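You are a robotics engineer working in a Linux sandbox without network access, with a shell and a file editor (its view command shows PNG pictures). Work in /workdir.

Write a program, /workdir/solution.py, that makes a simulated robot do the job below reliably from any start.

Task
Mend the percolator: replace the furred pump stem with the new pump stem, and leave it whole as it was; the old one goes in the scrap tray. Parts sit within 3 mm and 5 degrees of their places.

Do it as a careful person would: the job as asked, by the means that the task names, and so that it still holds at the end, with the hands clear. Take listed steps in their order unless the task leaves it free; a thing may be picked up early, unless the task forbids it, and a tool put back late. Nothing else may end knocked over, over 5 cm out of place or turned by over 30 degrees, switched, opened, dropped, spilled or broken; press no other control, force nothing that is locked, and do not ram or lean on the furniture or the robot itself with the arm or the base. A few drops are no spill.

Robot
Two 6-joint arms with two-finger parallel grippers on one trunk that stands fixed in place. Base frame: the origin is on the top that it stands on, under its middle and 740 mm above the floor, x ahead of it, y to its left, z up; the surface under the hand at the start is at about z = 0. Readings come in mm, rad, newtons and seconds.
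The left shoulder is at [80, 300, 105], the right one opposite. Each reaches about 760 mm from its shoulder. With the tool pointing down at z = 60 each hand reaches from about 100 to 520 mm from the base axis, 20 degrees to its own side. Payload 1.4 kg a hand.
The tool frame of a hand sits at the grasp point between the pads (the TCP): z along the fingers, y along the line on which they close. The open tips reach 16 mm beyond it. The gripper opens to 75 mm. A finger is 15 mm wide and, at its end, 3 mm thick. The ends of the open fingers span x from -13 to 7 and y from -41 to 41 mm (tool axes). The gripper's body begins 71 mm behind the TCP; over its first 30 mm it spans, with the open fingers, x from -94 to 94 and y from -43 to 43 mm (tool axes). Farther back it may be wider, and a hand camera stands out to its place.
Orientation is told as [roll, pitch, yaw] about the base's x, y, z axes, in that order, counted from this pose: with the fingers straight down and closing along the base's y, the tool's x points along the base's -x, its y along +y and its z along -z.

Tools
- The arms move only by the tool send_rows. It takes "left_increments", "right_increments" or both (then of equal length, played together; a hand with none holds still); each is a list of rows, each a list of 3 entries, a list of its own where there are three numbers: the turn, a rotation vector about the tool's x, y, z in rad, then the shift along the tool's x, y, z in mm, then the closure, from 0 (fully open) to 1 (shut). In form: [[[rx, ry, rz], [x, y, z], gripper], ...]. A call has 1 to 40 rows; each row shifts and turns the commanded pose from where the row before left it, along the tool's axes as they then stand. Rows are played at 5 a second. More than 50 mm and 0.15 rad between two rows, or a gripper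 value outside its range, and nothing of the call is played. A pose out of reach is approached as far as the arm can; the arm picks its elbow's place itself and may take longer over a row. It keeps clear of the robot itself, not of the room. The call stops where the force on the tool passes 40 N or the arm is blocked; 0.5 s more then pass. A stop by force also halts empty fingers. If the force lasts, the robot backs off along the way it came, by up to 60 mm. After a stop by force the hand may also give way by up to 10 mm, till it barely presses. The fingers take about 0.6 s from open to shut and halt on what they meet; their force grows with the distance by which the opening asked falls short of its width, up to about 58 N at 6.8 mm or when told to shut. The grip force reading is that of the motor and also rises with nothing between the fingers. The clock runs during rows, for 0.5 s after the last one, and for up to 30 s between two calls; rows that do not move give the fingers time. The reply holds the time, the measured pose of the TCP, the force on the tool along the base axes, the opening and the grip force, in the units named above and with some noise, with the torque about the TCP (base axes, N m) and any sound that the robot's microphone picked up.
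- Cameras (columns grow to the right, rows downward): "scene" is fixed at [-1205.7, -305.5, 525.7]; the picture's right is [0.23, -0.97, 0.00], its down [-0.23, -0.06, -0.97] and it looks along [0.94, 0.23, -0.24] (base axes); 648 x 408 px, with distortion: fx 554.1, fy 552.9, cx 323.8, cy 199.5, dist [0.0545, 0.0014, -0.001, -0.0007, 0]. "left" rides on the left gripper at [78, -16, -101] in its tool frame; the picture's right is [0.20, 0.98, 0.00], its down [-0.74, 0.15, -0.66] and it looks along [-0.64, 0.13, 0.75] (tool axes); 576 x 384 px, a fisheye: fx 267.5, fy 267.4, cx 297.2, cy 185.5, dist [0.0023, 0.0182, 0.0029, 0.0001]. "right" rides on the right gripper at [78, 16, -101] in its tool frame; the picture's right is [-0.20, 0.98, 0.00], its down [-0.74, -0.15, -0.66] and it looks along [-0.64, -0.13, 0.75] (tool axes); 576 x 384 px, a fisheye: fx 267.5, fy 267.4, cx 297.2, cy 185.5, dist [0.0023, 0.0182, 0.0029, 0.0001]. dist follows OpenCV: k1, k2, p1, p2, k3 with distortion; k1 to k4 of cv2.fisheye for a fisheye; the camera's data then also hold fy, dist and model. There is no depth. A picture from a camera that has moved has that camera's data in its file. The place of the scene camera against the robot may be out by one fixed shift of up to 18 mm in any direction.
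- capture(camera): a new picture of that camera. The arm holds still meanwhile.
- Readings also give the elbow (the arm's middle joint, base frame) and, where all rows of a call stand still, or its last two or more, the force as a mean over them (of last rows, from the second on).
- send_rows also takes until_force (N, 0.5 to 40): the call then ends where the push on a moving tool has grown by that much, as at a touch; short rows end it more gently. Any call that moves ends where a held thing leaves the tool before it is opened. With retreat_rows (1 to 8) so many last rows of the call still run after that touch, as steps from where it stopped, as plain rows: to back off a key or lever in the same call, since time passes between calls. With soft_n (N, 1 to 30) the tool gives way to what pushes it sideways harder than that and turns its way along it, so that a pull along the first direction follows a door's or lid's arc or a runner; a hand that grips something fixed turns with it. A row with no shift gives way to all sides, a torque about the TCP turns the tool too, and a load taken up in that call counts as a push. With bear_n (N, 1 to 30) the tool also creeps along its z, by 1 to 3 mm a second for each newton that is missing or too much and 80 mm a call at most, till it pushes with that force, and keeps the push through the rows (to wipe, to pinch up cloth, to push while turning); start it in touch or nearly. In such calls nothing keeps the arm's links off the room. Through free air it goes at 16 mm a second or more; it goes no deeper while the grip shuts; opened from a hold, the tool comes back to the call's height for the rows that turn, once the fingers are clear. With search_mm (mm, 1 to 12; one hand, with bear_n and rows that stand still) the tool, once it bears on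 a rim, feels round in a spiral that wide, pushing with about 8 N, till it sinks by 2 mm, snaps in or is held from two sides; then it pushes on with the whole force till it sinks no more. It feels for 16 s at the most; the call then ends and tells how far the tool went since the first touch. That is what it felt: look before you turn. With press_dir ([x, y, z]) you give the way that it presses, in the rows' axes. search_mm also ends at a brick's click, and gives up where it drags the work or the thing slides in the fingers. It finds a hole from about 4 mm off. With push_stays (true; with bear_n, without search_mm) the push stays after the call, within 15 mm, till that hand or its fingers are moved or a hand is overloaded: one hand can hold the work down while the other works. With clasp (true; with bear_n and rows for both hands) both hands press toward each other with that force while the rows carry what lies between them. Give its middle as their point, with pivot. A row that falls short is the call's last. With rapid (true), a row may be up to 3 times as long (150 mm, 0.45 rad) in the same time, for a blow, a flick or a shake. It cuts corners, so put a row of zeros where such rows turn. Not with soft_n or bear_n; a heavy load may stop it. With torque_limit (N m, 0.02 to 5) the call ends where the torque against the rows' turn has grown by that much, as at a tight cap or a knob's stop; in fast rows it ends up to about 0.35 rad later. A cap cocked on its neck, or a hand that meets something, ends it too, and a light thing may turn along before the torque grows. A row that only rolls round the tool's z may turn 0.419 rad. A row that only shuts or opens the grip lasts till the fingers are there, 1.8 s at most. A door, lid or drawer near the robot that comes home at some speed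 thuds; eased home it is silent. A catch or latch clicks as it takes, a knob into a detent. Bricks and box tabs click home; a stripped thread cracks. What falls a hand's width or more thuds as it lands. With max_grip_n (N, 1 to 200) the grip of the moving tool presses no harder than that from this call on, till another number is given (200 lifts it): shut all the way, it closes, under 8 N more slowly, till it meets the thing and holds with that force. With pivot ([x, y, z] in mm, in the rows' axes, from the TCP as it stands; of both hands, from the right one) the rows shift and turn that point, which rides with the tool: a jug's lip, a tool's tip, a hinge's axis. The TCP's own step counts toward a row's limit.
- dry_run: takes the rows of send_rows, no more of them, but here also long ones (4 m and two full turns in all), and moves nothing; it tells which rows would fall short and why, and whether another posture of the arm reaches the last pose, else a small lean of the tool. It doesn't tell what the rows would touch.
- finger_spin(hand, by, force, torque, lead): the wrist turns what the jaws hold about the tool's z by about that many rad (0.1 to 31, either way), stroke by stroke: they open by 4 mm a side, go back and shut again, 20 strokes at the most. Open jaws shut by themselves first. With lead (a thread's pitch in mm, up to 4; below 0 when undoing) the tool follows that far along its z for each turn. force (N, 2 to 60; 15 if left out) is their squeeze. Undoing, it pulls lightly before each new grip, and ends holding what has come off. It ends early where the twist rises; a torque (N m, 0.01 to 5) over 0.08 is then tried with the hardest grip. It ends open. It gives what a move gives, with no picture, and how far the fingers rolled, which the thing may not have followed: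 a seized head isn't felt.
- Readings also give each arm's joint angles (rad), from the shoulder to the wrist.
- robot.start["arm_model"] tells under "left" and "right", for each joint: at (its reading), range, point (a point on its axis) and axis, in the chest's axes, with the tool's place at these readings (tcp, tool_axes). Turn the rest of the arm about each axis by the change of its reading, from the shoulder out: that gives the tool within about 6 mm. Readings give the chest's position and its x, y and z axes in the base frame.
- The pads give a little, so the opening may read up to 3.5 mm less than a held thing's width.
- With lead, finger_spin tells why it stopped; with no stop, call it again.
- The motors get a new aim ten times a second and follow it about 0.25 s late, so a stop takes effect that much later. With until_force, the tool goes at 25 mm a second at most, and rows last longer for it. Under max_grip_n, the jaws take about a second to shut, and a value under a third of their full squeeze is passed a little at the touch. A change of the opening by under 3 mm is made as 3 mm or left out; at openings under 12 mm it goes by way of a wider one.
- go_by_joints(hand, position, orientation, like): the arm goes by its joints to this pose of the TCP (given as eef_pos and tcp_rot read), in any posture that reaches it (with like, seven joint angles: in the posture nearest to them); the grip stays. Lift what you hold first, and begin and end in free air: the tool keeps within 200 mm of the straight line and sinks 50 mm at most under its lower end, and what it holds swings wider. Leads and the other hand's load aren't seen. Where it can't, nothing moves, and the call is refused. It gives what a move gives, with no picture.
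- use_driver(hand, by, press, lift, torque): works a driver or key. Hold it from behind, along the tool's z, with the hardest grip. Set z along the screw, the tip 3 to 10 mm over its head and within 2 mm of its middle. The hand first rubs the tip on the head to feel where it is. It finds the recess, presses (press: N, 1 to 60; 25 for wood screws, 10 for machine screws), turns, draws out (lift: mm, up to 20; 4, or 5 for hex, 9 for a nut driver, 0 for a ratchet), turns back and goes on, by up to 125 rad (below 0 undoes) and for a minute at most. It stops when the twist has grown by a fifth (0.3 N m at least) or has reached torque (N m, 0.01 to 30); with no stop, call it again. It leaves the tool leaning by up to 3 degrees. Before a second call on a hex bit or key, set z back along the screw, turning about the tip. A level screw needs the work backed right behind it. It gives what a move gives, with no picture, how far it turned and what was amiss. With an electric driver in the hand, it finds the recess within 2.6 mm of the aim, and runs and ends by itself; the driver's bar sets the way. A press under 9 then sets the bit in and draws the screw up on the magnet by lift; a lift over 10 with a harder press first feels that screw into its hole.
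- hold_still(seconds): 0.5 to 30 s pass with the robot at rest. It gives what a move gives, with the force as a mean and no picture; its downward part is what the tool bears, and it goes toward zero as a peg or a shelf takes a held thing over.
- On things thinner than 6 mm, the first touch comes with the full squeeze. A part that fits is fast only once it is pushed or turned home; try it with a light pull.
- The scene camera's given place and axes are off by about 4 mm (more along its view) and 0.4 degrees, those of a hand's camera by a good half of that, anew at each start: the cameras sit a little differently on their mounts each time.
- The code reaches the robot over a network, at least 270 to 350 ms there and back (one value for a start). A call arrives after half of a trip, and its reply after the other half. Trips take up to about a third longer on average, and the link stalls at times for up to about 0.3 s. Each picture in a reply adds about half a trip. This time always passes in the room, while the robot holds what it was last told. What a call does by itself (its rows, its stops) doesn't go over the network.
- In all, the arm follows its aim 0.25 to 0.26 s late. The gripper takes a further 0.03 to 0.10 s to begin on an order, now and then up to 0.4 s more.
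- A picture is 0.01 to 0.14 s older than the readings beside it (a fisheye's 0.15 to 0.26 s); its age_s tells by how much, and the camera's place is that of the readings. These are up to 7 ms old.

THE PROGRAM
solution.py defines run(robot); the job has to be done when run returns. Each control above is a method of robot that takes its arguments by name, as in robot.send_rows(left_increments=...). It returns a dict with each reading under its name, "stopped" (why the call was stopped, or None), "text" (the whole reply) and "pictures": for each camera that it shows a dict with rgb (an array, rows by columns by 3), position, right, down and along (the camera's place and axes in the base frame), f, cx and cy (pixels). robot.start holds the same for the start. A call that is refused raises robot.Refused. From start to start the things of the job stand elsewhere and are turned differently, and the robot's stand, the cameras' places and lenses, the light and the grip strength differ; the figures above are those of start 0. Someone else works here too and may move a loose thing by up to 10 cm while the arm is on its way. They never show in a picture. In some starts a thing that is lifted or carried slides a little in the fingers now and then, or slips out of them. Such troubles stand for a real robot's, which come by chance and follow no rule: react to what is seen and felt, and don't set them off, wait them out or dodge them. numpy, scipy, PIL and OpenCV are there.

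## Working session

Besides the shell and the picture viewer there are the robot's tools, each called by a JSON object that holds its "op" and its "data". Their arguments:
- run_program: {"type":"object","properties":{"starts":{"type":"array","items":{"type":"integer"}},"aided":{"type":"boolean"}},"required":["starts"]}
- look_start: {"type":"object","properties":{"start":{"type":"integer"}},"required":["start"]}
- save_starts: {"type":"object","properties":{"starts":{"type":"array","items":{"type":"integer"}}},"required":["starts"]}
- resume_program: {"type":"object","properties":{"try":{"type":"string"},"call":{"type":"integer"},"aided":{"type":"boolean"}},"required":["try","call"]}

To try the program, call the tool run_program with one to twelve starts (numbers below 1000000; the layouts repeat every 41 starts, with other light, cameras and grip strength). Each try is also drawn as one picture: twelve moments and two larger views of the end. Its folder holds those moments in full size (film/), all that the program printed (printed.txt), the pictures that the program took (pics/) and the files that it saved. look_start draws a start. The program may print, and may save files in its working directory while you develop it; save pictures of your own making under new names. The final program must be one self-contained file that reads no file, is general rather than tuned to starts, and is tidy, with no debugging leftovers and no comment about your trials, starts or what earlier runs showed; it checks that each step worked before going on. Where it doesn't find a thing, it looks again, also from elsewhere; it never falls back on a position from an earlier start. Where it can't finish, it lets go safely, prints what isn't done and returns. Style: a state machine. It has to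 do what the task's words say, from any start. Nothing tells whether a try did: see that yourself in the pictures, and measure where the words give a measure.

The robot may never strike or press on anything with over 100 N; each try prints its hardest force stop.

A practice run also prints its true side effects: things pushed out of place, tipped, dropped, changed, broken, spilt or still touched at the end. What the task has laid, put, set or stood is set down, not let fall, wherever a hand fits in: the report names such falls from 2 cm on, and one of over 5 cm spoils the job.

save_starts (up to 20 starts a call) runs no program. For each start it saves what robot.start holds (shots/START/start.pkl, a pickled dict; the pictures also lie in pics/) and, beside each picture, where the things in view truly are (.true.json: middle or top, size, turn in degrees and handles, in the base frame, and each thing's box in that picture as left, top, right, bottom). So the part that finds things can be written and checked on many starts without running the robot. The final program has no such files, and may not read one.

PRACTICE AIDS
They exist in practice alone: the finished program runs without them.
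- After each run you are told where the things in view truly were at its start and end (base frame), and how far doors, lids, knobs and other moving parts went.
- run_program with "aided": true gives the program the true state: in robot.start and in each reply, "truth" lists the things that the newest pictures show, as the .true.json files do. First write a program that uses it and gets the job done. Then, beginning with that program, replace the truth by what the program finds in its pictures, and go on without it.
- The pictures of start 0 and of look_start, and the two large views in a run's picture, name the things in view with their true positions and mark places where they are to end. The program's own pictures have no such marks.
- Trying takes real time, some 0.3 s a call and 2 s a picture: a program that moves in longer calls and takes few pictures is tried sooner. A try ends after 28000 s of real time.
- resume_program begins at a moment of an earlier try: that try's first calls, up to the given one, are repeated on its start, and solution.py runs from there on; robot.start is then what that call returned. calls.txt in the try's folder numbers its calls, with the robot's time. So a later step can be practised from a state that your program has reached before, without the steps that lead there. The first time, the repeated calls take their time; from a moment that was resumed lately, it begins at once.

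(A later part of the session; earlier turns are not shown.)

View /workdir/v/m.png

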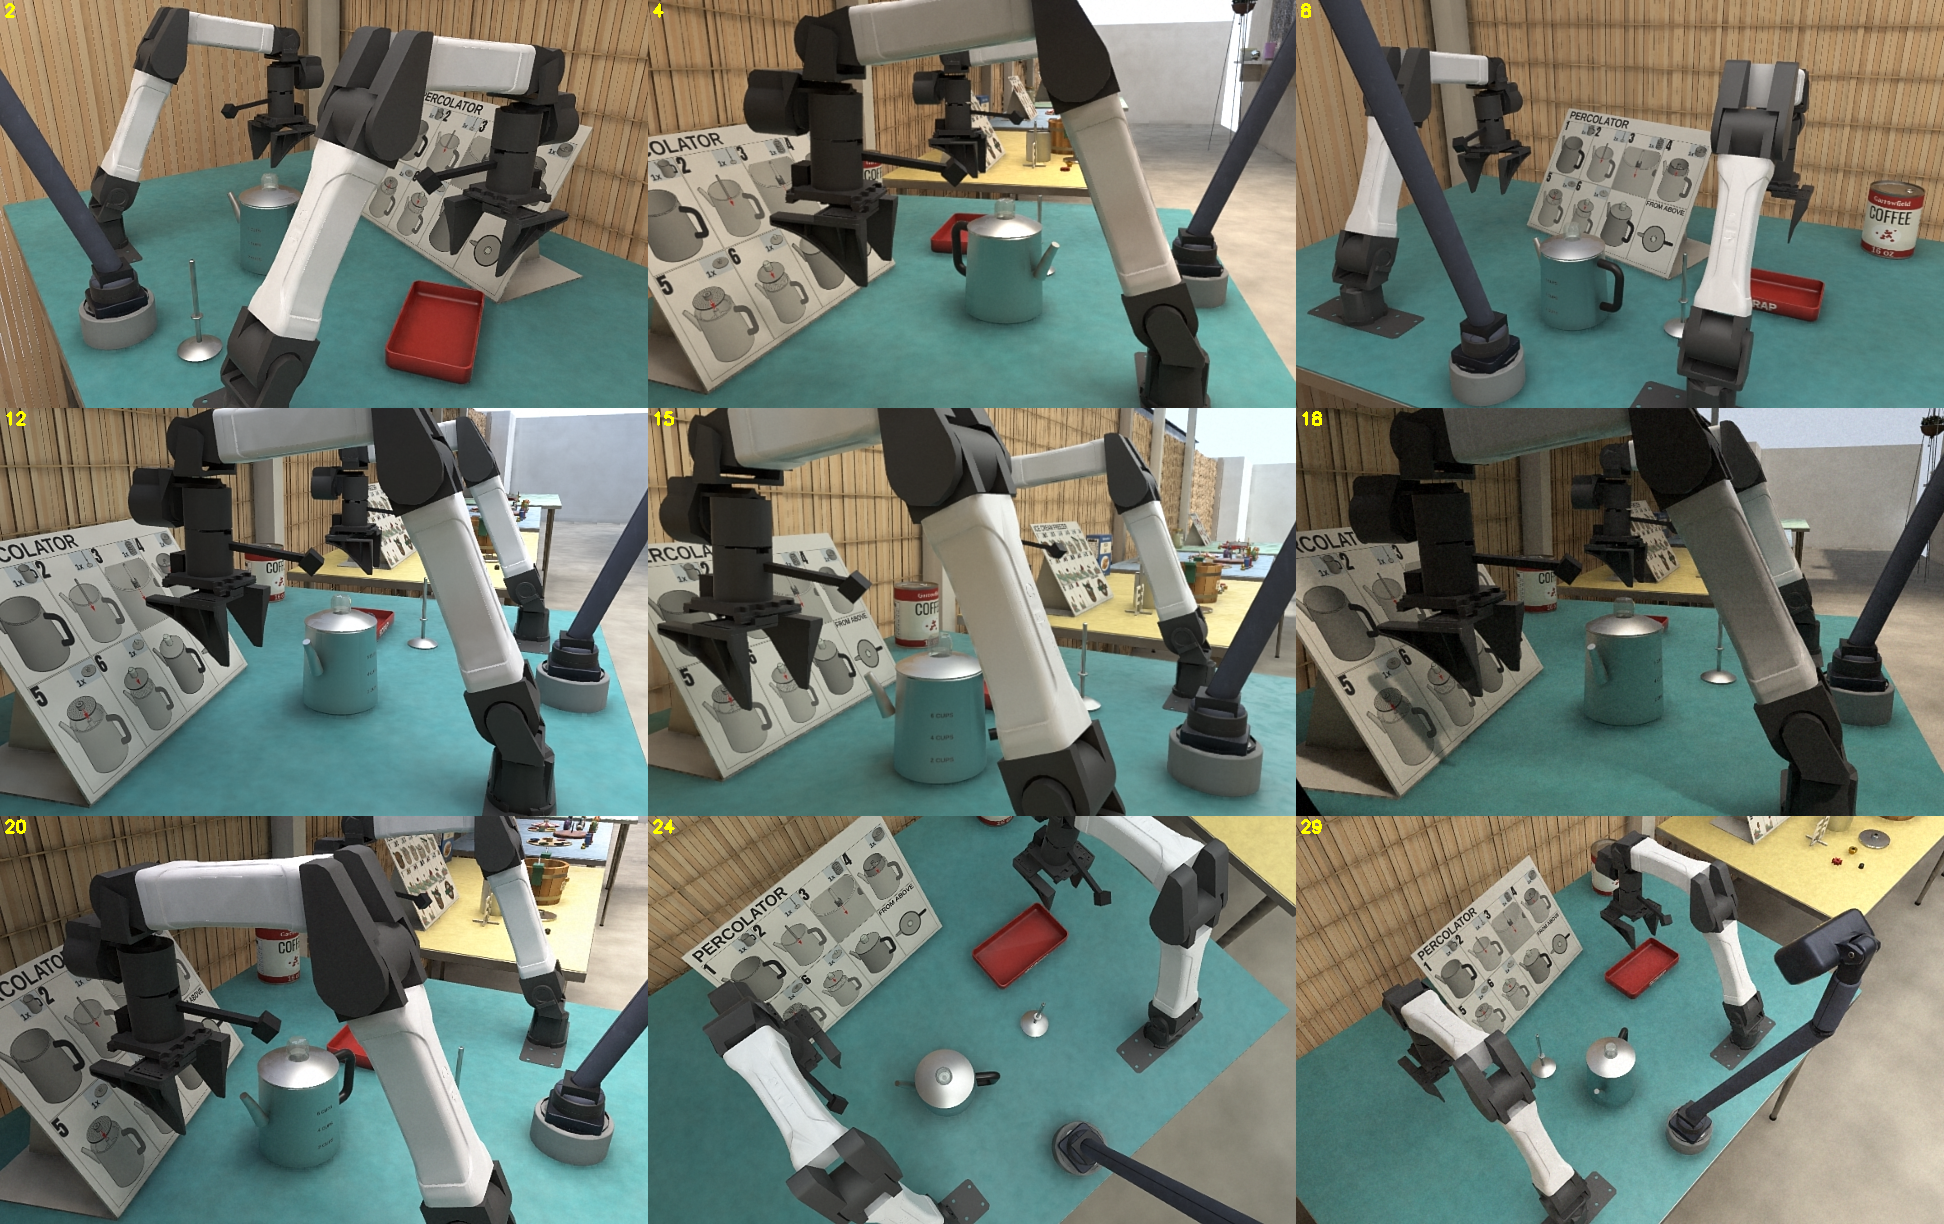

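```bash
cd /workdir; python3 -c "
from mont import *
def crop(s,c,x0,y0,x1,y1,k):
    i=cv2.imread(f'shots/{s}/pics/000_{c}.png')[y0:y1,x0:x1]
    return cv2.resize(i,None,fx=k,fy=k,interpolation=cv2.INTER_CUBIC)
montage([crop(24,'scene',20,30,310,230,3),crop(12,'scene',0,100,290,400,2),crop(15,'scene',200,200,490,400,3),crop(2,'scene',150,160,300,380,2.7)],'v/m.png',2)
"
```

```text
(no output)
```

View /workdir/v/m.png

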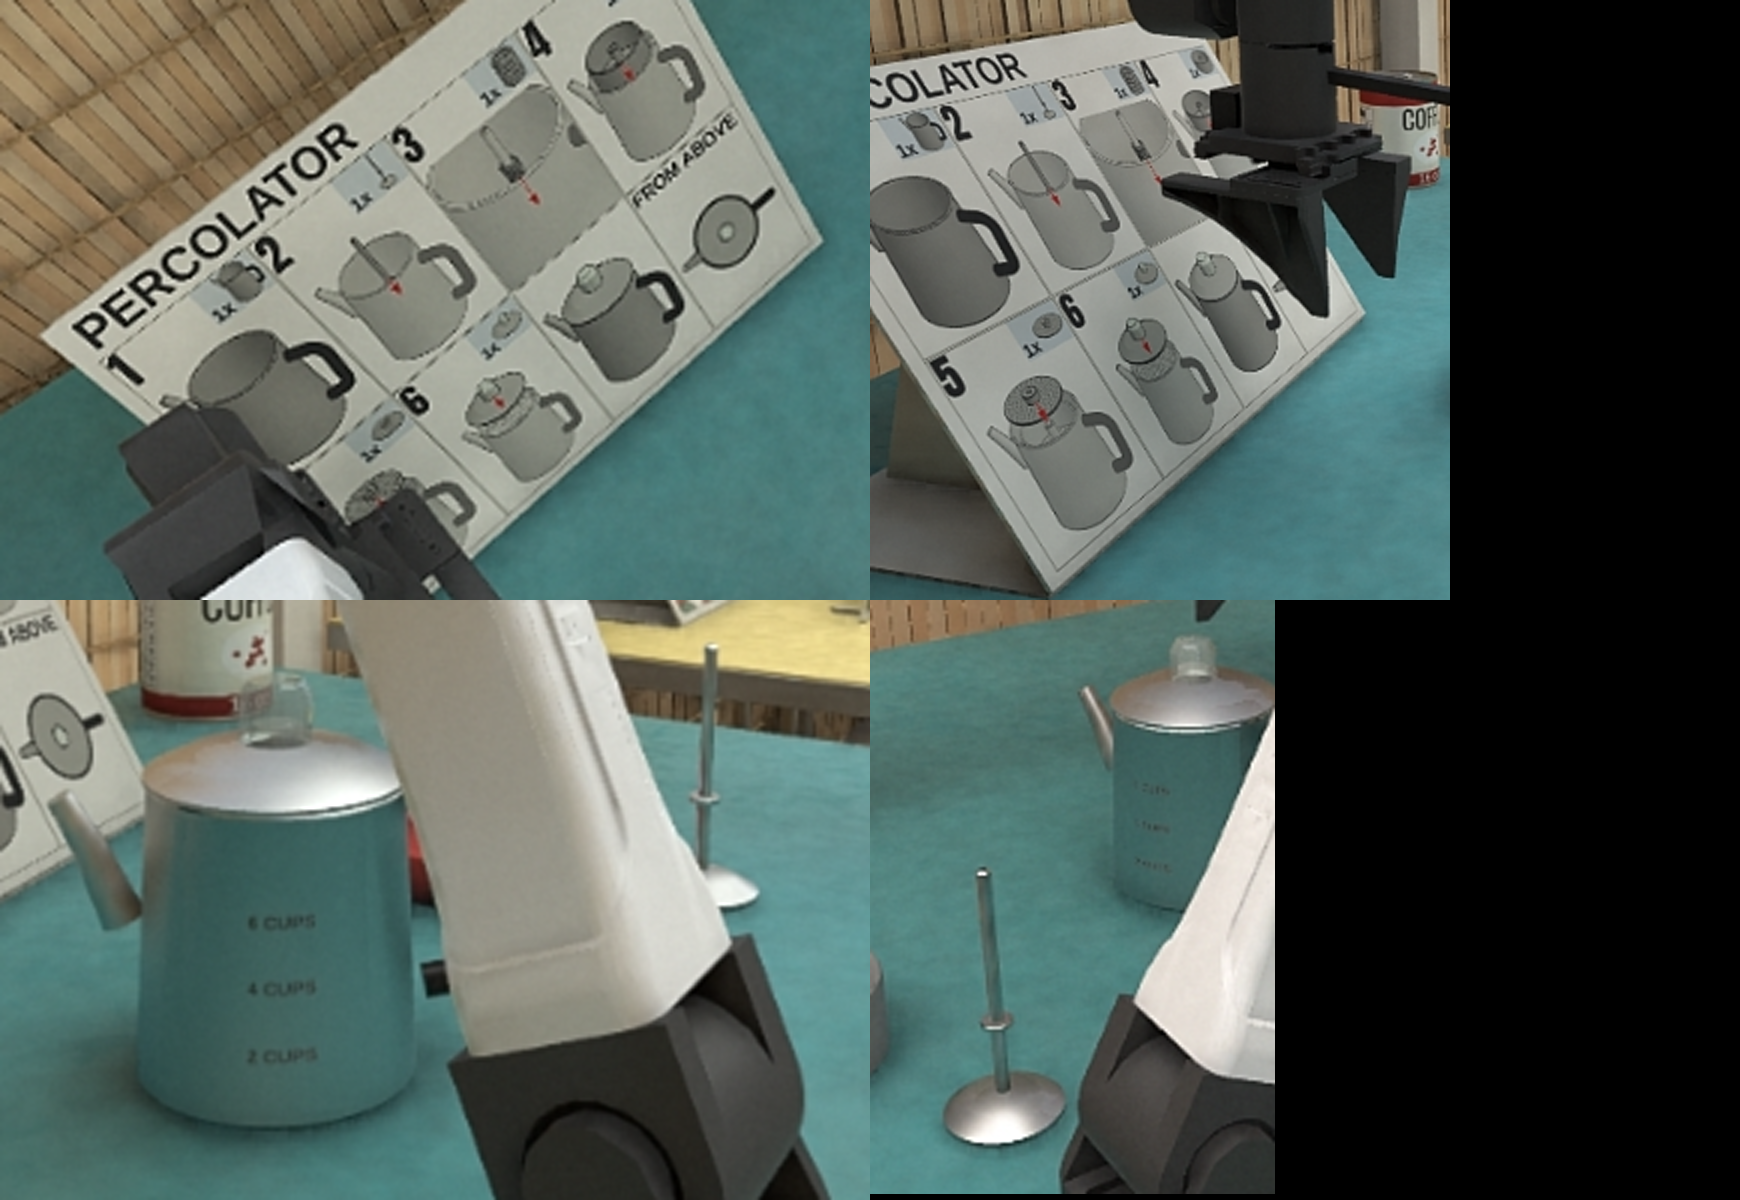

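```bash
cd /workdir; cat > kin.py <<'E'
import numpy as np, pickle
from scipy.spatial.transform import Rotation as Rot
R0=np.diag([-1.,1,-1])
def rv(v): return Rot.from_rotvec(v).as_matrix()
def rpy2R(r): return Rot.from_euler('xyz',r).as_matrix()@R0
def R2rpy(R): return Rot.from_matrix(R@R0).as_euler('xyz')
class Kin:
    J=[0,1,3,4,5,6]
    def __init__(s,m,chest):
        s.at=np.array(m['at'])[s.J]; s.rng=np.array(m['range'])[s.J]
        s.pt=np.array(m['point'])[s.J]+chest; s.ax=np.array(m['axis'])[s.J]; s.ax/=np.linalg.norm(s.ax,axis=1)[:,None]
        s.tcp=np.array(m['tcp'])+chest; 
        U,_,V=np.linalg.svd(np.array(m['tool_axes']).T); s.R=U@V
    def fk(s,q,full=False):
        R=np.eye(3);t=np.zeros(3);P=[];A=[]
        for i in range(6):
            P.append(R@s.pt[i]+t);A.append(R@s.ax[i])
            Ri=rv(s.ax[i]*(q[i]-s.at[i]))
            t=t+R@(s.pt[i]-Ri@s.pt[i]);R=R@Ri
        p=R@s.tcp+t;R=R@s.R
        return (p,R,np.array(P),np.array(A)) if full else (p,R)
    def ik(s,p,R,q=None,n=60):
        q=s.at.copy() if q is None else q.copy()
        for _ in range(n):
            pc,Rc,P,A=s.fk(q,True)
            e=np.r_[(p-pc)/200,Rot.from_matrix(R@Rc.T).as_rotvec()]
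            if np.linalg.norm(e)<1e-4: break
            Jm=np.vstack([np.cross(A,pc-P).T/200,A.T])
            dq=np.linalg.solve(Jm.T@Jm+1e-3*np.eye(6),Jm.T@e)
            q=np.clip(q+dq*min(1,0.4/np.abs(dq).max()),s.rng[:,0],s.rng[:,1])
        return q,np.linalg.norm(e)
if __name__=='__main__':
    d=pickle.load(open('shots/1/start.pkl','rb'))
    K=Kin(d['arm_model']['left'],np.array([0,0,105.]))
    for pitch in [0,10,20,30,40,50,60,75,90]:
        print('pitch',pitch,end=': ')
        for r in [100,150,200,250,300,350,400,450,500,550,600]:
            ok=[];q=None
            for z in range(0,460,10):
                q,e=K.ik(np.array([60+r,300.,z]),rpy2R([0,-np.radians(pitch),0]),q,20)
                if e<2e-3: ok.append(z)
            print(r,(min(ok),max(ok)) if ok else '-',end=' ')
        print()
E
python3 kin.py
```

```text
pitch 0: 100 (0, 150) 150 (0, 170) 200 (0, 170) 250 (0, 170) 300 (0, 160) 350 (0, 140) 400 (0, 110) 450 (0, 50) 500 - 550 - 600 - 
pitch 10: 100 (0, 170) 150 (0, 190) 200 (0, 210) 250 (0, 210) 300 (0, 210) 350 (0, 190) 400 (0, 170) 450 (0, 120) 500 (0, 40) 550 - 600 - 
pitch 20: 100 (0, 190) 150 (0, 220) 200 (0, 250) 250 (0, 260) 300 (0, 260) 350 (0, 250) 400 (0, 220) 450 (0, 190) 500 (0, 130) 550 (0, 30) 600 - 
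pitch 30: 100 (0, 220) 150 (0, 260) 200 (0, 290) 250 (0, 300) 300 (0, 300) 350 (0, 300) 400 (0, 280) 450 (0, 250) 500 (0, 200) 550 (0, 130) 600 (0, 10) 
pitch 40: 100 (20, 260) 150 (0, 310) 200 (0, 330) 250 (0, 350) 300 (0, 350) 350 (0, 340) 400 (0, 330) 450 (0, 300) 500 (0, 260) 550 (0, 200) 600 (0, 120) 
pitch 50: 100 (100, 310) 150 (10, 350) 200 (0, 380) 250 (0, 390) 300 (0, 400) 350 (0, 390) 400 (0, 380) 450 (0, 350) 500 (0, 310) 550 (0, 270) 600 (0, 210) 
pitch 60: 100 (230, 370) 150 (100, 410) 200 (40, 430) 250 (20, 440) 300 (0, 450) 350 (0, 440) 400 (0, 420) 450 (0, 400) 500 (0, 370) 550 (0, 330) 600 (0, 280) 
pitch 75: 100 (230, 450) 150 (420, 450) 200 (130, 450) 250 (90, 450) 300 (70, 450) 350 (0, 450) 400 (0, 450) 450 (0, 450) 500 (0, 440) 550 (0, 410) 600 (0, 370) 
pitch 90: 100 (300, 450) 150 (310, 450) 200 (220, 450) 250 (250, 450) 300 (140, 450) 350 (90, 450) 400 (80, 450) 450 (60, 450) 500 (20, 450) 550 (0, 450) 600 (0, 450) 
```

```bash
cd /workdir; cat > solution.py <<'E'
import numpy as np, os, sys, pickle
from scipy.spatial.transform import Rotation as Rot
R0=np.diag([-1.,1,-1])
def rv(v): return Rot.from_rotvec(v).as_matrix()
def rpy2R(r): return Rot.from_euler('xyz',r).as_matrix()@R0
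def R2rpy(R): return Rot.from_matrix(R@R0).as_euler('xyz')
def ori(yaw,pitch): return rpy2R([0,-np.radians(pitch),np.radians(yaw)])
def run(robot):
    print(os.getcwd(), sys.version, os.path.exists('/workdir/kin.py'), [a for a in dir(robot) if not a.startswith('_')])
    st=robot.start
    cmd={h:(np.array(st[h+'_eef_pos']),rpy2R(st[h+'_tcp_rot'])) for h in ('left','right')}
    def show(r,h):
        p,R=cmd[h]
        print('t',r['time_s'],'cmd',p.round(1),np.degrees(R2rpy(R)).round(1),'meas',r[h+'_eef_pos'],np.degrees(r[h+'_tcp_rot']).round(1),'F',r[h+'_contact_force'],'w',r[h+'_width'],r['stopped'],list(r['pictures']))
    def move(h,p,R,g=0,step=20):
        p=np.array(p,float)
        p0,Ra=cmd[h]
        w=Rot.from_matrix(Ra.T@R).as_rotvec()
        n=int(max(1,np.ceil(np.linalg.norm(p-p0)/step),np.ceil(np.linalg.norm(w)/0.12)))
        rows=[];Rc=Ra
        for i in range(n):
            rows.append([(w/n).tolist(),(Rc.T@(p-p0)/n).tolist(),g]);Rc=Rc@rv(w/n)
        r=robot.send_rows(**{h+'_increments':rows})
        cmd[h]=(p,R);show(r,h);return r
    r=move('left',[398,298,140],ori(0,15))
    print(r['text']); print(r.keys())
    r=move('left',[398,298,260],ori(0,35))
    r=move('left',[398,298,260],ori(0,35))
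    r=move('left',[398,298,260],ori(0,35))
    r=move('left',[398,298,262],ori(0,35))
    r=move('left',[398,298,264],ori(0,35))
    r=move('left',[398,298,266],ori(0,35))
    r=move('left',[398,298,264],ori(0,35))
    r=move('left',[398,298,262],ori(0,35))
    r=move('left',[398,298,260],ori(0,35))
    for dy in (1,2,3,4,6,4,3,2,1,0):
        r=move('left',[398,298+dy,260],ori(0,35))
    r=move('left',[520,120,260],ori(-20,30)); r=robot.capture(camera='left'); print(r['text']); print(r.keys())
    r=move('left',[540,0,250],ori(-20,35)); robot.capture(camera='left')
    r=move('left',[530,-60,240],ori(-30,35)); robot.capture(camera='left')
    r=move('left',[300,80,260],ori(-45,30)); robot.capture(camera='left')
    r=move('left',[285,65,215],ori(-45,30)); robot.capture(camera='left')
    r=move('left',[265,85,190],ori(-45,30)); robot.capture(camera='left')
    robot.capture(camera='scene')
    r=move('right',[398,-298,200],ori(0,25))
    r=move('right',[200,-200,200],ori(45,20))
    r=move('right',[100,-150,170],ori(85,20));robot.capture(camera='right')
    r=move('right',[85,-160,120],ori(85,20));robot.capture(camera='right')
    r=move('right',[85,-160,70],ori(85,20));robot.capture(camera='right')
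    robot.capture(camera='scene')
E
```

```text
(no output)
```

{"op": "run_program", "data": {"starts": [2], "aided": true}}

```text
start 2: the program ran to its end; ended at 49 s after 42 calls; force stops 0; side effects: none; picture: runs/005_start2/film.png
truly, at the start (base frame, mm): percolator pot middle [288.0, 59.0, 63.0], turned -61.0 degrees; new pump stem middle [74.0, -111.0, 69.0], turned 42.0 degrees; percolator lid middle [285.0, 65.0, 143.0], turned -61.0 degrees; perc scrap top [367.0, -269.0, 4.0], turned 36.0 degrees; scrap tray middle [367.0, -269.0, 14.0], turned 36.0 degrees; percolator leaflet middle [620.0, -65.0, 133.0], turned -97.0 degrees; coffee can middle [720.0, -500.0, 70.0], turned -100.0 degrees
truly, at the end (base frame, mm): percolator pot middle [288.0, 59.0, 63.0], turned -61.0 degrees; new pump stem middle [74.0, -111.0, 69.0], turned 42.0 degrees; percolator lid middle [285.0, 65.0, 143.0], turned -61.0 degrees; perc scrap top [367.0, -269.0, 4.0], turned 36.0 degrees; scrap tray middle [367.0, -269.0, 14.0], turned 36.0 degrees
, -0.6] w 75.0 None []
t 14.9 cmd [398. 301. 260.] [  0. -35.   0.] meas [397.9, 299.9, 260.1] [  0.3 -34.9  -0.1] F [-0.7, 0.1, -1.0] w 75.0 None []
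t 15.9 cmd [398. 302. 260.] [  0. -35.   0.] meas [397.5, 301.4, 259.2] [  0.3 -34.8  -0.1] F [1.5, -0.4, 0.6] w 75.0 None []
t 17.0 cmd [398. 304. 260.] [  0. -35.   0.] meas [397.7, 303.2, 260.0] [  0.3 -34.9  -0.1] F [-1.3, -0.6, -0.2] w 75.0 None []
t 18.1 cmd [398. 302. 260.] [  0. -35.   0.] meas [397.9, 302.7, 260.0] [  0.3 -34.9  -0.2] F [0.4, -0.1, -0.2] w 75.0 None []
t 19.1 cmd [398. 301. 260.] [  0. -35.   0.] meas [396.9, 301.8, 258.9] [  0.3 -34.7  -0.3] F [1.0, 0.4, 0.7] w 75.0 None []
t 20.1 cmd [398. 300. 260.] [  0. -35.   0.] meas [397.3, 300.6, 259.3] [  0.3 -34.8  -0.4] F [-0.8, 0.1, 0.2] w 75.0 None []
t 21.2 cmd [398. 299. 260.] [  0. -35.   0.] meas [396.4, 298.9, 259.2] [  0.2 -34.7  -0.4] F [0.3, 0.3, 1.7] w 75.0 None []
t 22.2 cmd [398. 298. 260.] [  0. -35.   0.] meas [396.9, 297.8, 259.0] [  0.2 -34.7  -0.4] F [-0.2, 0.9, -0.6] w 75.0 None []
t 24.9 cmd [520. 120. 260.] [ -0. -30. -20.] meas [496.6, 160.7, 258.8] [  0.  -32.7 -15.3] F [-0.5, 0.9, -0.7] w 75.0 None []
taken
dict_keys(['stopped', 'text', 'taken', 'truth', 'pictures'])
t 26.6 cmd [540.   0. 250.] [ -0. -35. -20.] meas [509.6, 139.4, 262.5] [ -0.5 -36.2 -15.2] F [-1.1, 0.5, -1.2] w 75.0 None []
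t 28.8 cmd [530. -60. 240.] [  0. -35. -30.] meas [496.3, 86.7, 248.5] [ -0.3 -35.  -23.6] F [-0.2, 0.0, -0.6] w 75.0 None []
t 32.9 cmd [300.  80. 260.] [  0. -30. -45.] meas [246.0, 206.3, 278.2] [ -0.8 -27.9 -38.6] F [1.4, -0.6, 1.2] w 75.0 None []
t 34.9 cmd [285.  65. 215.] [  0. -30. -45.] meas [229.8, 190.7, 233.2] [ -1.  -27.7 -38.8] F [1.3, -0.7, 0.7] w 75.0 None []
t 36.6 cmd [265.  85. 190.] [  0. -30. -45.] meas [207.4, 210.5, 207.7] [ -0.9 -27.6 -38.5] F [0.1, 0.0, 1.0] w 75.0 None []
t 39.3 cmd [ 398. -298.  200.] [  0. -25.   0.] meas [398.1, -297.5, 198.8] [  0.2 -24.8   0. ] F [2.7, 0.4, 1.0] w 75.0 None []
t 42.6 cmd [ 200. -200.  200.] [ -0. -20.  45.] meas [200.1, -200.3, 199.9] [  0. -20.  45.] F [0.9, 0.0, 1.2] w 75.0 None []
t 44.6 cmd [ 100. -150.  170.] [ -0. -20.  85.] meas [100.4, -152.6, 171.4] [  0.  -20.1  84.7] F [-0.3, 0.5, 1.2] w 75.0 None []
t 46.6 cmd [  85. -160.  120.] [ -0. -20.  85.] meas [84.0, -162.7, 119.8] [  0.1 -20.   85. ] F [0.6, 0.1, 0.8] w 75.0 None []
t 48.2 cmd [  85. -160.   70.] [ -0. -20.  85.] meas [83.5, -163.1, 116.6] [  0.2 -20.   84.9] F [-0.5, 0.3, 1.2] w 75.0 None []
```

```bash
cd /workdir; ls runs/005_start2 runs/005_start2/pics; head -c 3500 runs/005_start2/printed.txt; tail -22 runs/005_start2/calls.txt | cut -c1-250
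```

```text
runs/005_start2:
calls.txt
film
film.png
pics
printed.txt
solution.py

runs/005_start2/pics:
000_left.json
000_left.png
000_right.json
000_right.png
000_scene.json
000_scene.png
026_left.json
026_left.png
029_left.json
029_left.png
031_left.json
031_left.png
034_left.json
034_left.png
036_left.json
036_left.png
038_left.json
038_left.png
039_scene.json
039_scene.png
044_right.json
044_right.png
046_right.json
046_right.png
049_right.json
049_right.png
050_scene.json
050_scene.png
/workdir/runs/005_start2 3.13.15 (main, Aug  5 2026, 12:25:43) [GCC 15.3.0] True ['Refused', 'start']
t 1.3 cmd [398. 298. 140.] [  0. -15.   0.] meas [397.5, 297.3, 139.6] [ -0.1 -14.6   0. ] F [2.4, 0.1, -0.5] w 75.0 None []
time_s: 1.3
left_eef_pos: [397.5, 297.3, 139.6]
left_tcp_rot: [-0.002, -0.255, 0.0]
left_contact_force: [2.4, 0.1, -0.5]
left_ft_torque: [0.0, 0.0, 0.0]
left_width: 75.0
left_grip_force: 0.0
left_joint angles: [0.007, 0.182, 0.0, 1.555, 1.148, 1.571, 0.007]
left_elbow: [128.0, 299.9, 364.9]
right_eef_pos: [400.2, -298.3, 130.4]
right_tcp_rot: [0.002, -0.009, -0.004]
right_contact_force: [-0.4, 0.9, 0.4]
right_ft_torque: [0.02, 0.0, 0.02]
right_width: 75.0
right_grip_force: 0.0
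right_joint angles: [0.003, 0.435, 0.0, 1.272, 1.428, 1.569, 0.007]
right_elbow: [191.0, -300.1, 344.8]
left joints allow a turn about the tool's z of: [2.094, -2.094]
chest position: [0.0, 0.1, 105.0]
chest axes: [[1.0, 0.0, 0.0], [0.0, 1.0, 0.0], [0.0, 0.0, 1.0]]
dict_keys(['stopped', 'text', 'time_s', 'left_eef_pos', 'left_tcp_rot', 'left_contact_force', 'left_ft_torque', 'left_width', 'left_grip_force', 'left_joint angles', 'left_elbow', 'right_eef_pos', 'right_tcp_rot', 'right_contact_force', 'right_ft_torque', 'right_width', 'right_grip_force', 'right_joint angles', 'right_elbow', "left joints allow a turn about the tool's z of", 'chest position', 'chest axes', 'truth', 'pictures'])
t 3.4 cmd [398. 298. 260.] [  0. -35.   0.] meas [398.1, 294.9, 259.6] [  0.1 -34.8  -0.2] F [-0.8, 0.3, -0.9] w 75.0 None []
t 4.4 cmd [398. 298. 260.] [  0. -35.   0.] meas [398.1, 294.9, 259.7] [  0.1 -34.9  -0.2] F [-0.3, -0.1, -0.2] w 75.0 None []
t 5.5 cmd [398. 298. 260.] [  0. -35.   0.] meas [398.1, 294.9, 259.8] [  0.1 -34.9  -0.2] F [0.2, 0.2, -0.8] w 75.0 None []
t 6.5 cmd [398. 298. 262.] [  0. -35.   0.] meas [398.0, 295.1, 261.9] [  0.1 -35.   -0.2] F [-0.5, 0.0, 0.0] w 75.0 None []
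t 7.6 cmd [398. 298. 264.] [  0. -35.   0.] meas [399.4, 296.5, 264.1] [  0.2 -35.1  -0.1] F [-0.7, 0.2, -0.9] w 75.0 None []
t 8.6 cmd [398. 298. 266.] [  0. -35.   0.] meas [399.0, 297.1, 265.6] [  0.2 -35.   -0.1] F [1.0, 0.4, -0.6] w 75.0 None []
t 9.7 cmd [398. 298. 264.] [  0. -35.   0.] meas [398.1, 297.6, 263.4] [  0.2 -34.7  -0.1] F [0.9, -1.0, 1.4] w 75.0 None []
t 10.7 cmd [398. 298. 262.] [  0. -35.   0.] meas [397.9, 297.6, 260.5] [  0.3 -34.7  -0.1] F [1.5, -0.6, 1.2] w 75.0 None []
t 11.8 cmd [398. 298. 260.] [  0. -35.   0.] meas [397.2, 297.5, 259.0] [  0.2 -34.7  -0.1] F [0.3, -0.4, 1.3] w 75.0 None []
t 12.8 cmd [398. 299. 260.] [  0. -35.   0.] meas [397.5, 298.9, 258.9] [  0.3 -34.7  -0.1] F [0.4, -0.5, -0.5] w 75.0 None []
t 13.9 cmd [398. 300. 260.] [  0. -35.   0.] meas [397.8, 299.8, 260.1] [  0.3 -34.9  -0.1] F [-0.4, 0.0, -0.6] w 75.0 None []
t 14.9 cmd [398. 301. 260.] [  0. -35.   0.] meas [397.9, 299.9, 260.1] [  0.3 -34.9  -0.1] F [-0.7, 0.1, -1.0] w 75.0 None []
t 15.9 cmd [398. 302. 260.] [  0. -35.   0.] meas [397.5, 301.4, 259.2] [  0.3 -34.8  -0.1] F [1.5, -0.4, 0.6] w 75.0 None []
t 17.0 cmd [398. 304. 260.] [  0. -35.   0.] meas [397.7, 303.2, 260.0] [  0.3 -34.9  -0.1] F [-1.3, -0.6, -0.2] w 75.0 None []
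t 18.1 cmd [398. 302. 260.] [  0. -35.   0.] meas [397.9, 302.7, 260.0] [  0.3 -34.9  -0.2] F [0.4, -0.1, -0.2] w 75.0 None []
t 19.1 cmd [398. 301. 260.] [  0. -35.   0.] meas [396.9, 301.8, 258.9] [  0.3 -34.7  -0.3] F [1.0, 0.4, 0.7] w 75.0 None []
t 20.1 cmd [398. 300. 260.] [  0. -35.   0.] meas [397.3, 300.6, 259.3] [  21 24.9 s send_rows
22 25.2 s capture
23 26.6 s send_rows
24 27.0 s capture
25 28.8 s send_rows
26 29.1 s capture
27 32.9 s send_rows
28 33.3 s capture
29 34.9 s send_rows
30 35.2 s capture
31 36.6 s send_rows
32 37.0 s capture
33 37.5 s capture
34 39.3 s send_rows
35 42.6 s send_rows
36 44.6 s send_rows
37 45.0 s capture
38 46.6 s send_rows
39 47.0 s capture
40 48.2 s send_rows
41 48.6 s capture
42 49.1 s capture
```

View /workdir/runs/005_start2/film.png

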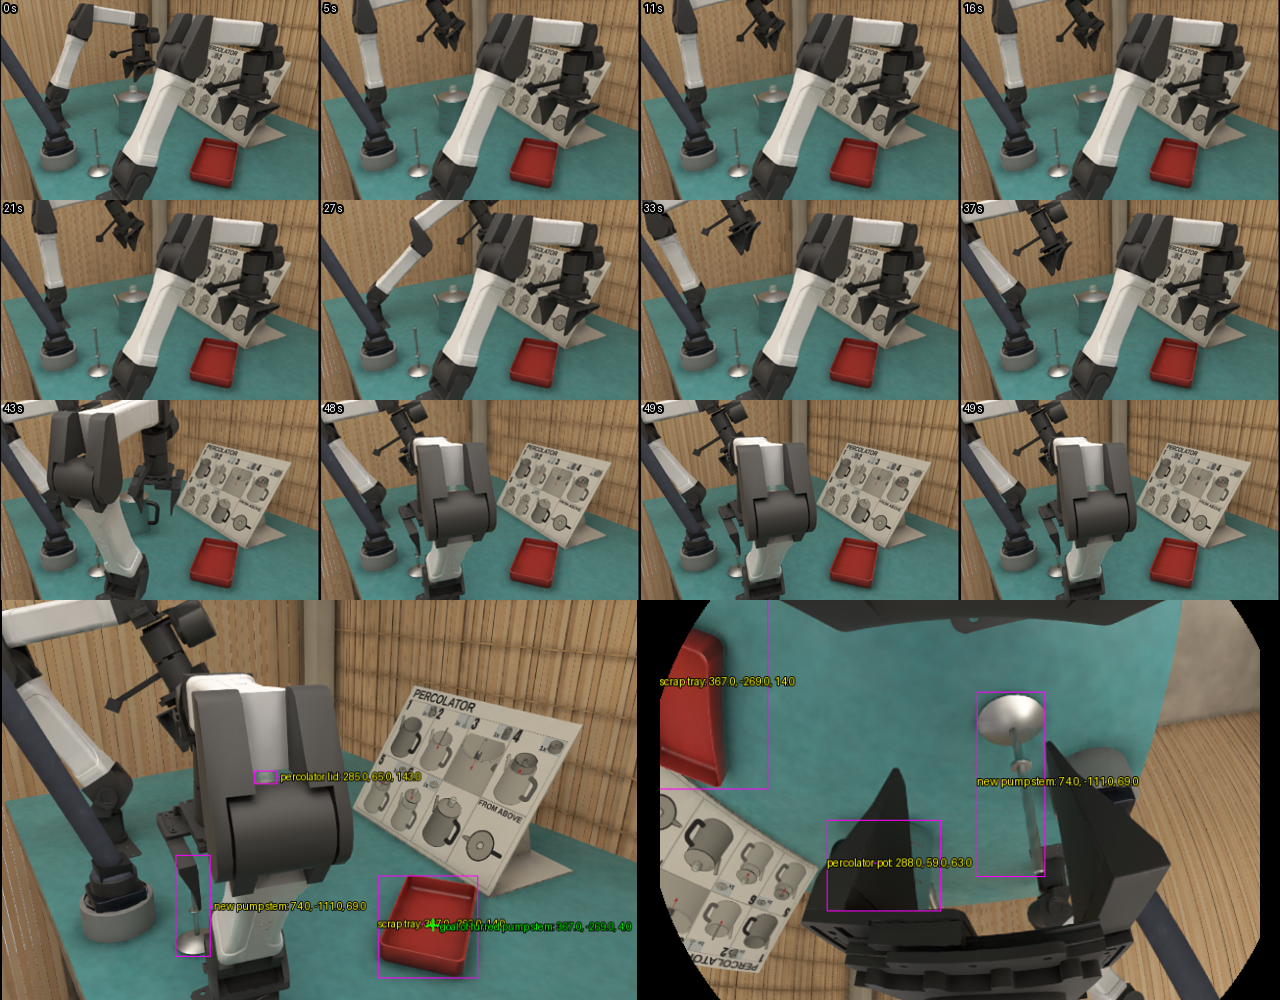

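```bash
cd /workdir; python3 -c "
from mont import *
F=[cv2.imread(f'runs/005_start2/pics/{n}.png')[::-1,::-1] for n in ['029_left','031_left','038_left','046_right']]
montage(F,'v/m.png',2,1.5)"
```

```text
(no output)
```

View /workdir/v/m.png

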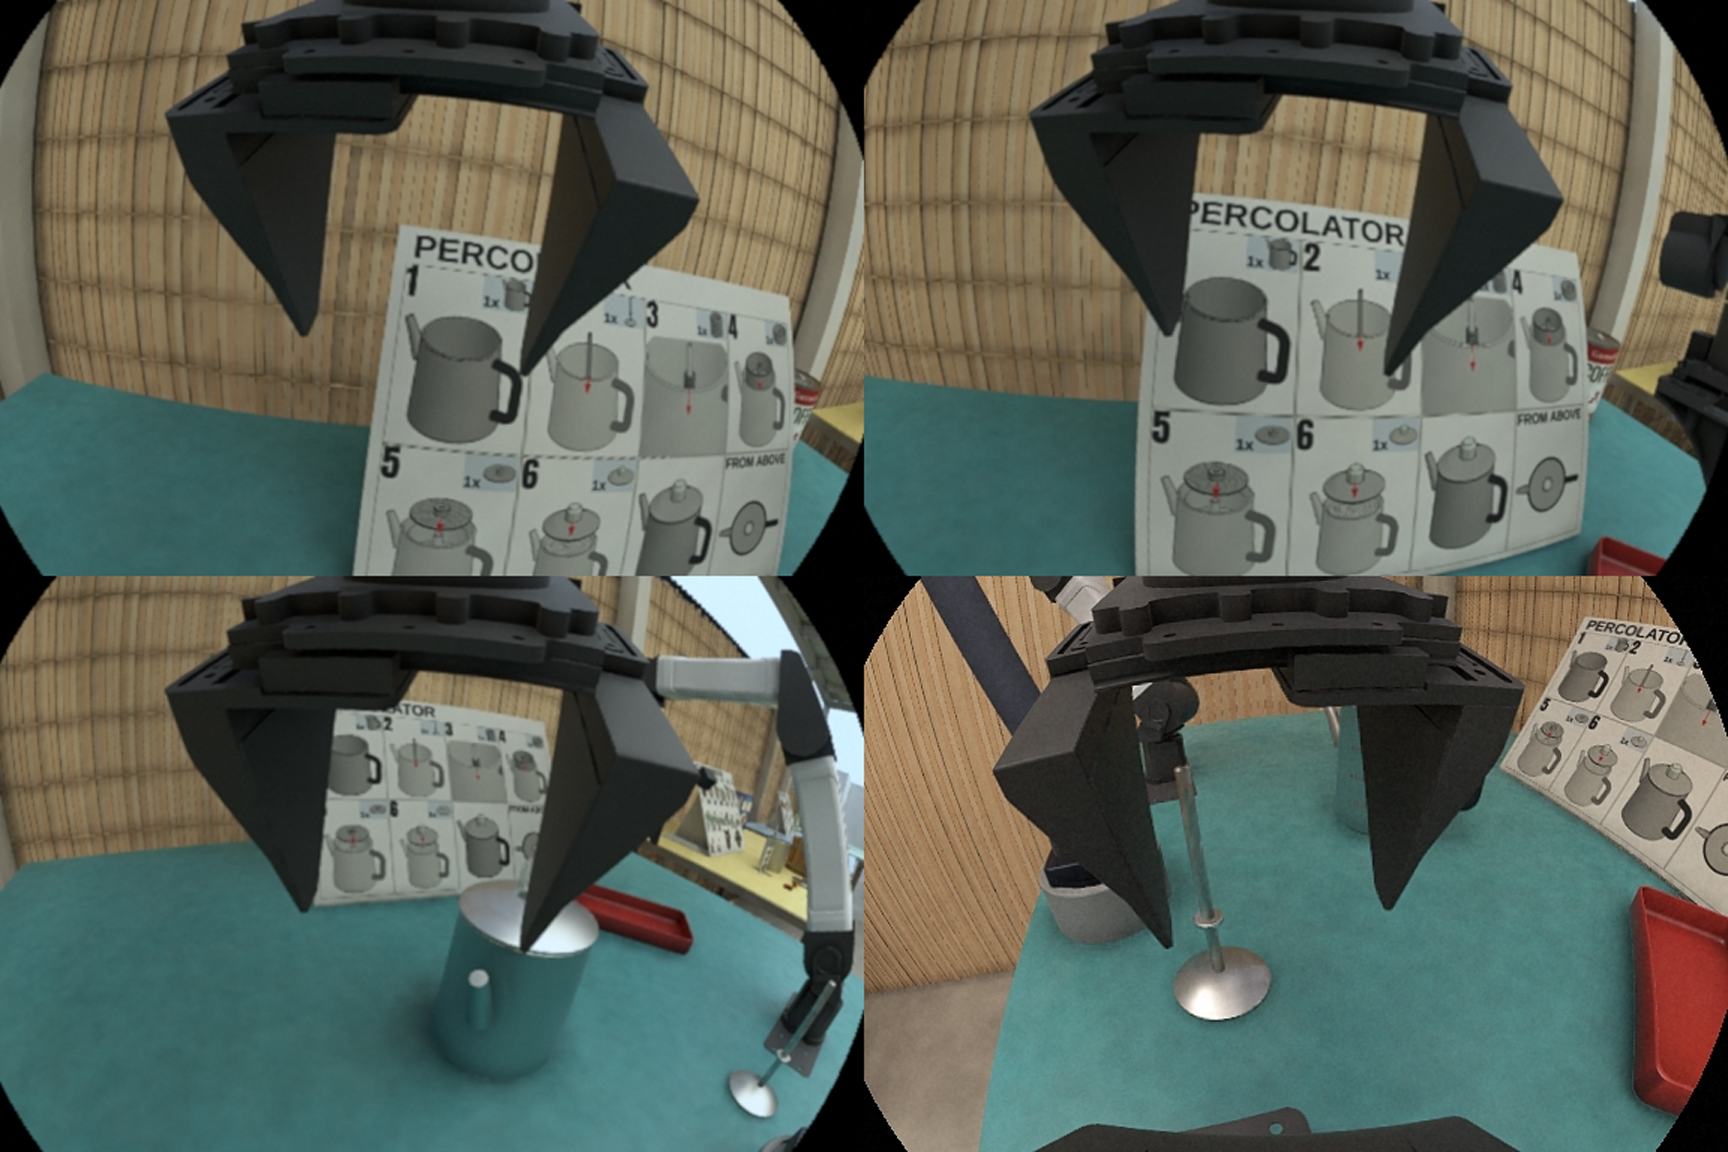

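```bash
cd /workdir; cat > dev.py <<'E'
import numpy as np, os, sys, pickle, cv2
from scipy.spatial.transform import Rotation as Rot
from kin import *
BASE={'left':np.array([60,300.]),'right':np.array([60,-300.])}
def ori(yaw,pitch): return rpy2R([0,-np.radians(pitch),np.radians(yaw)])
def radial(h,p): d=np.array(p[:2])-BASE[h]; return np.degrees(np.arctan2(d[1],d[0]))
class Dev:
    def __init__(s,robot):
        s.r=robot; st=robot.start; s.last=st; s.n=0
        s.cmd={h:(np.array(st[h+'_eef_pos']),rpy2R(st[h+'_tcp_rot'])) for h in BASE}
        s.g={h:(0 if st[h+'_width']>70 else 1) for h in BASE}
        s.T={}; s.upd(st)
    def upd(s,r):
        for t in r.get('truth',[]) or []:
            s.T[t['name']]=t
    def meas(s,h): return np.array(s.last[h+'_eef_pos']),rpy2R(s.last[h+'_tcp_rot'])
    def show(s,r,h,tag=''):
        p,R=s.cmd[h]
        extra=[l for l in r['text'].split('\n') if not l.startswith(('left_','right_','chest','time_s','left joints','right joints'))]
        print(s.n,tag,h[0],'t',r['time_s'],'cmd',p.round(1),np.degrees(R2rpy(R)).round(1),'meas',r[h+'_eef_pos'],np.degrees(r[h+'_tcp_rot']).round(1),'F',r[h+'_contact_force'],'w',r[h+'_width'],r[h+'_grip_force'],r['stopped'] or '',*extra)
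    def move(s,h,p,R=None,g=None,step=20,hold=0,tag='',**kw):
        p=np.array(p,float); p0,Ra=s.cmd[h]
        if R is None: R=Ra
        if g is not None: s.g[h]=g
        w=Rot.from_matrix(Ra.T@R).as_rotvec()
        n=int(max(1,np.ceil(np.linalg.norm(p-p0)/step),np.ceil(np.linalg.norm(w)/0.12)))
        n=min(n,40-hold)
        rows=[];Rc=Ra
        for i in range(n):
            rows.append([(w/n).tolist(),(Rc.T@(p-p0)/n).tolist(),s.g[h]]);Rc=Rc@rv(w/n)
        rows+=[[[0,0,0],[0,0,0],s.g[h]]]*hold
        r=s.r.send_rows(**{h+'_increments':rows},**kw); s.n+=1
        s.cmd[h]=(p,R);s.last=r;s.upd(r);s.show(r,h,tag)
        if r['stopped'] or np.linalg.norm(s.meas(h)[0]-p)>12: s.cmd[h]=s.meas(h)
        return r
    def at(s,h,p,pitch,dyaw=0,**kw): return s.move(h,p,ori(radial(h,p)+dyaw,pitch),**kw)
    def rel(s,h,d,**kw): return s.move(h,s.cmd[h][0]+np.array(d),**kw)
    def grip(s,h,g,**kw): return s.move(h,s.cmd[h][0],g=g,hold=2,**kw)
    def cap(s,c,name=None):
        r=s.r.capture(camera=c); s.n+=1; s.upd(r)
        pickle.dump({'pic':r['pictures'][c],'last':{k:v for k,v in s.last.items() if k!='pictures'},'truth':r.get('truth')},open(f'{name or "c%03d"%s.n}_{c}.pkl','wb'))
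        return r['pictures'][c]
    def pt(s,*names):
        for n,t in s.T.items():
            if not any(k in n for k in('leaflet','can','scrap')): print('   T',n,t.get('centre'),t['size'],t.get('yaw'),t.get('tilt'),t.get('foot_top_z'))
E
cat > solution.py <<'E'
import sys; sys.path.insert(0,'/workdir')
from dev import *
def run(robot):
    D=Dev(robot); h='left'
    c=np.array([285,65,0.]); Z=np.array([0,0,1.])
    u=np.r_[c[:2]-BASE[h],0];u/=np.linalg.norm(u)
    D.at(h,[380,290,215],25)
    D.at(h,c-40*u+215*Z,25); D.cap(h,'a1')
    D.at(h,c+190*Z,25); D.cap(h,'a2')
    D.at(h,c+158*Z,25,step=10); D.cap(h,'a3')
    D.grip(h,1,max_grip_n=20); D.cap(h,'a4')
    D.rel(h,[0,0,60],step=8); D.cap(h,'a5'); D.cap('scene','a5'); D.pt()
    q=np.array([380,300,0.])
    D.at(h,q+218*Z,25)
    D.at(h,q+60*Z,25)
    D.rel(h,[0,0,-30],step=3,until_force=4); D.cap('scene','a6');D.cap(h,'a6');D.pt()
    D.grip(h,0)
    D.rel(h,[0,0,170])
    D.at(h,c+20*u+200*Z,20); D.cap(h,'a7'); D.cap('scene','a7')
    D.at(h,c+30*u+170*Z,8); D.cap(h,'a8')
    D.at(h,c+165*Z,25); D.cap(h,'a9'); D.pt()
E
```

```text
(no output)
```

{"op": "run_program", "data": {"starts": [2], "aided": true}}

```text
start 2: the program ran to its end; ended at 41 s after 26 calls; force stops 1, the hardest at 75 N; side effects: none; picture: runs/006_start2/film.png
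truly, at the start (base frame, mm): percolator pot middle [288.0, 59.0, 63.0], turned -61.0 degrees; new pump stem middle [74.0, -111.0, 69.0], turned 42.0 degrees; percolator lid middle [285.0, 65.0, 143.0], turned -61.0 degrees; perc scrap top [367.0, -269.0, 4.0], turned 36.0 degrees; scrap tray middle [367.0, -269.0, 14.0], turned 36.0 degrees; percolator leaflet middle [620.0, -65.0, 133.0], turned -97.0 degrees; coffee can middle [720.0, -500.0, 70.0], turned -100.0 degrees
truly, at the end (base frame, mm): percolator pot middle [374.0, 296.0, 63.0], turned -14.0 degrees; new pump stem middle [74.0, -111.0, 69.0], turned 42.0 degrees; percolator lid middle [369.0, 297.0, 143.0], turned -14.0 degrees; perc scrap top [367.0, -269.0, 4.0], turned 36.0 degrees; scrap tray middle [367.0, -269.0, 14.0], turned 36.0 degrees; percolator leaflet middle [620.0, -65.0, 133.0], turned -97.0 degrees; coffee can middle [720.0, -500.0, 70.0], turned -100.0 degrees
t 75 N stopped in row 6 (left hand): the force on the tool passed its limit at 75 N (the readings are from after the stop); the commanded pose is now the measured one
15  l t 27.4 cmd [369.8 299.1 129.1] [ -0.2 -25.    0.1] meas [369.9, 299.1, 160.1] [ -0.1 -25.   -0.1] F [-0.9, -1.0, 0.8] w 28.4 16.2 stopped in row 2 (left hand): the force on the tool changed by as much as was asked; the commanded pose now lies on the row's line, as far along as the tool got stops so far: 1, the hardest at 75 N stopped in row 2 (left hand): the force on the tool changed by as much as was asked; the commanded pose now lies on the row's line, as far along as the tool got
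   T percolator pot [374.0, 296.0, 63.0] [199.0, 116.0, 125.0] -14.0 0 [0.0, 126.0]
   T new pump stem [74.0, -111.0, 69.0] [60.0, 60.0, 137.0] 42.0 0 [0.0, 137.0]
   T percolator lid [369.0, 298.0, 143.0] [108.0, 108.0, 47.0] -14.0 0 [119.0, 167.0]
   T spreader plate [369.0, 298.0, 123.0] [88.0, 88.0, 15.0] -14.0 0 [115.0, 130.0]
   T furred pump stem [369.0, 298.0, 73.0] [60.0, 60.0, 137.0] -14.0 0 [4.0, 141.0]
18  l t 30.6 cmd [369.9 299.1 160.1] [ -0.1 -25.   -0.1] meas [370.1, 298.8, 160.5] [ -0.1 -25.1  -0.1] F [0.2, 0.0, -0.7] w 74.8 0.0  stops so far: 1, the hardest at 75 N
19  l t 32.9 cmd [369.9 299.1 330.1] [ -0.1 -25.   -0.1] meas [369.5, 299.9, 279.5] [ -0.1 -24.8   0. ] F [0.2, -0.2, -1.0] w 74.8 0.1  left hand out of reach, approached as far as the arm can: row 7 (row 7: joint 4 at its end (1 is at the shoulder); short by 15.0 mm and 0.0 rad) stops so far: 1, the hardest at 75 N
20  l t 36.5 cmd [298.8  50.6 200. ] [ -0.  -20.  -46.2] meas [299.0, 49.0, 199.8] [ -0.1 -19.8 -45.8] F [-0.5, 0.2, -1.1] w 74.8 0.0  stops so far: 1, the hardest at 75 N
23  l t 38.8 cmd [305.7  43.3 170. ] [ -0.   -8.  -46.2] meas [305.5, 41.3, 170.4] [ -0.3  -8.2 -46.2] F [-0.6, 0.8, -0.2] w 74.8 0.0  stops so far: 1, the hardest at 75 N
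25  l t 40.7 cmd [285.  65. 165.] [  0.  -25.  -46.2] meas [284.6, 64.3, 164.0] [ -0.2 -24.8 -46. ] F [0.5, -0.4, 1.3] w 74.8 0.0  stops so far: 1, the hardest at 75 N
   T percolator pot [374.0, 296.0, 63.0] [199.0, 116.0, 125.0] -14.0 0 [0.0, 125.0]
   T new pump stem [74.0, -111.0, 69.0] [60.0, 60.0, 137.0] 42.0 0 [0.0, 137.0]
   T percolator lid [369.0, 297.0, 143.0] [108.0, 108.0, 47.0] -14.0 0 [119.0, 166.0]
   T spreader plate [369.0, 297.0, 122.0] [88.0, 88.0, 15.0] -14.0 0 [115.0, 130.0]
   T furred pump stem [369.0, 297.0, 73.0] [60.0, 60.0, 137.0] -14.0 0 [4.0, 141.0]
```

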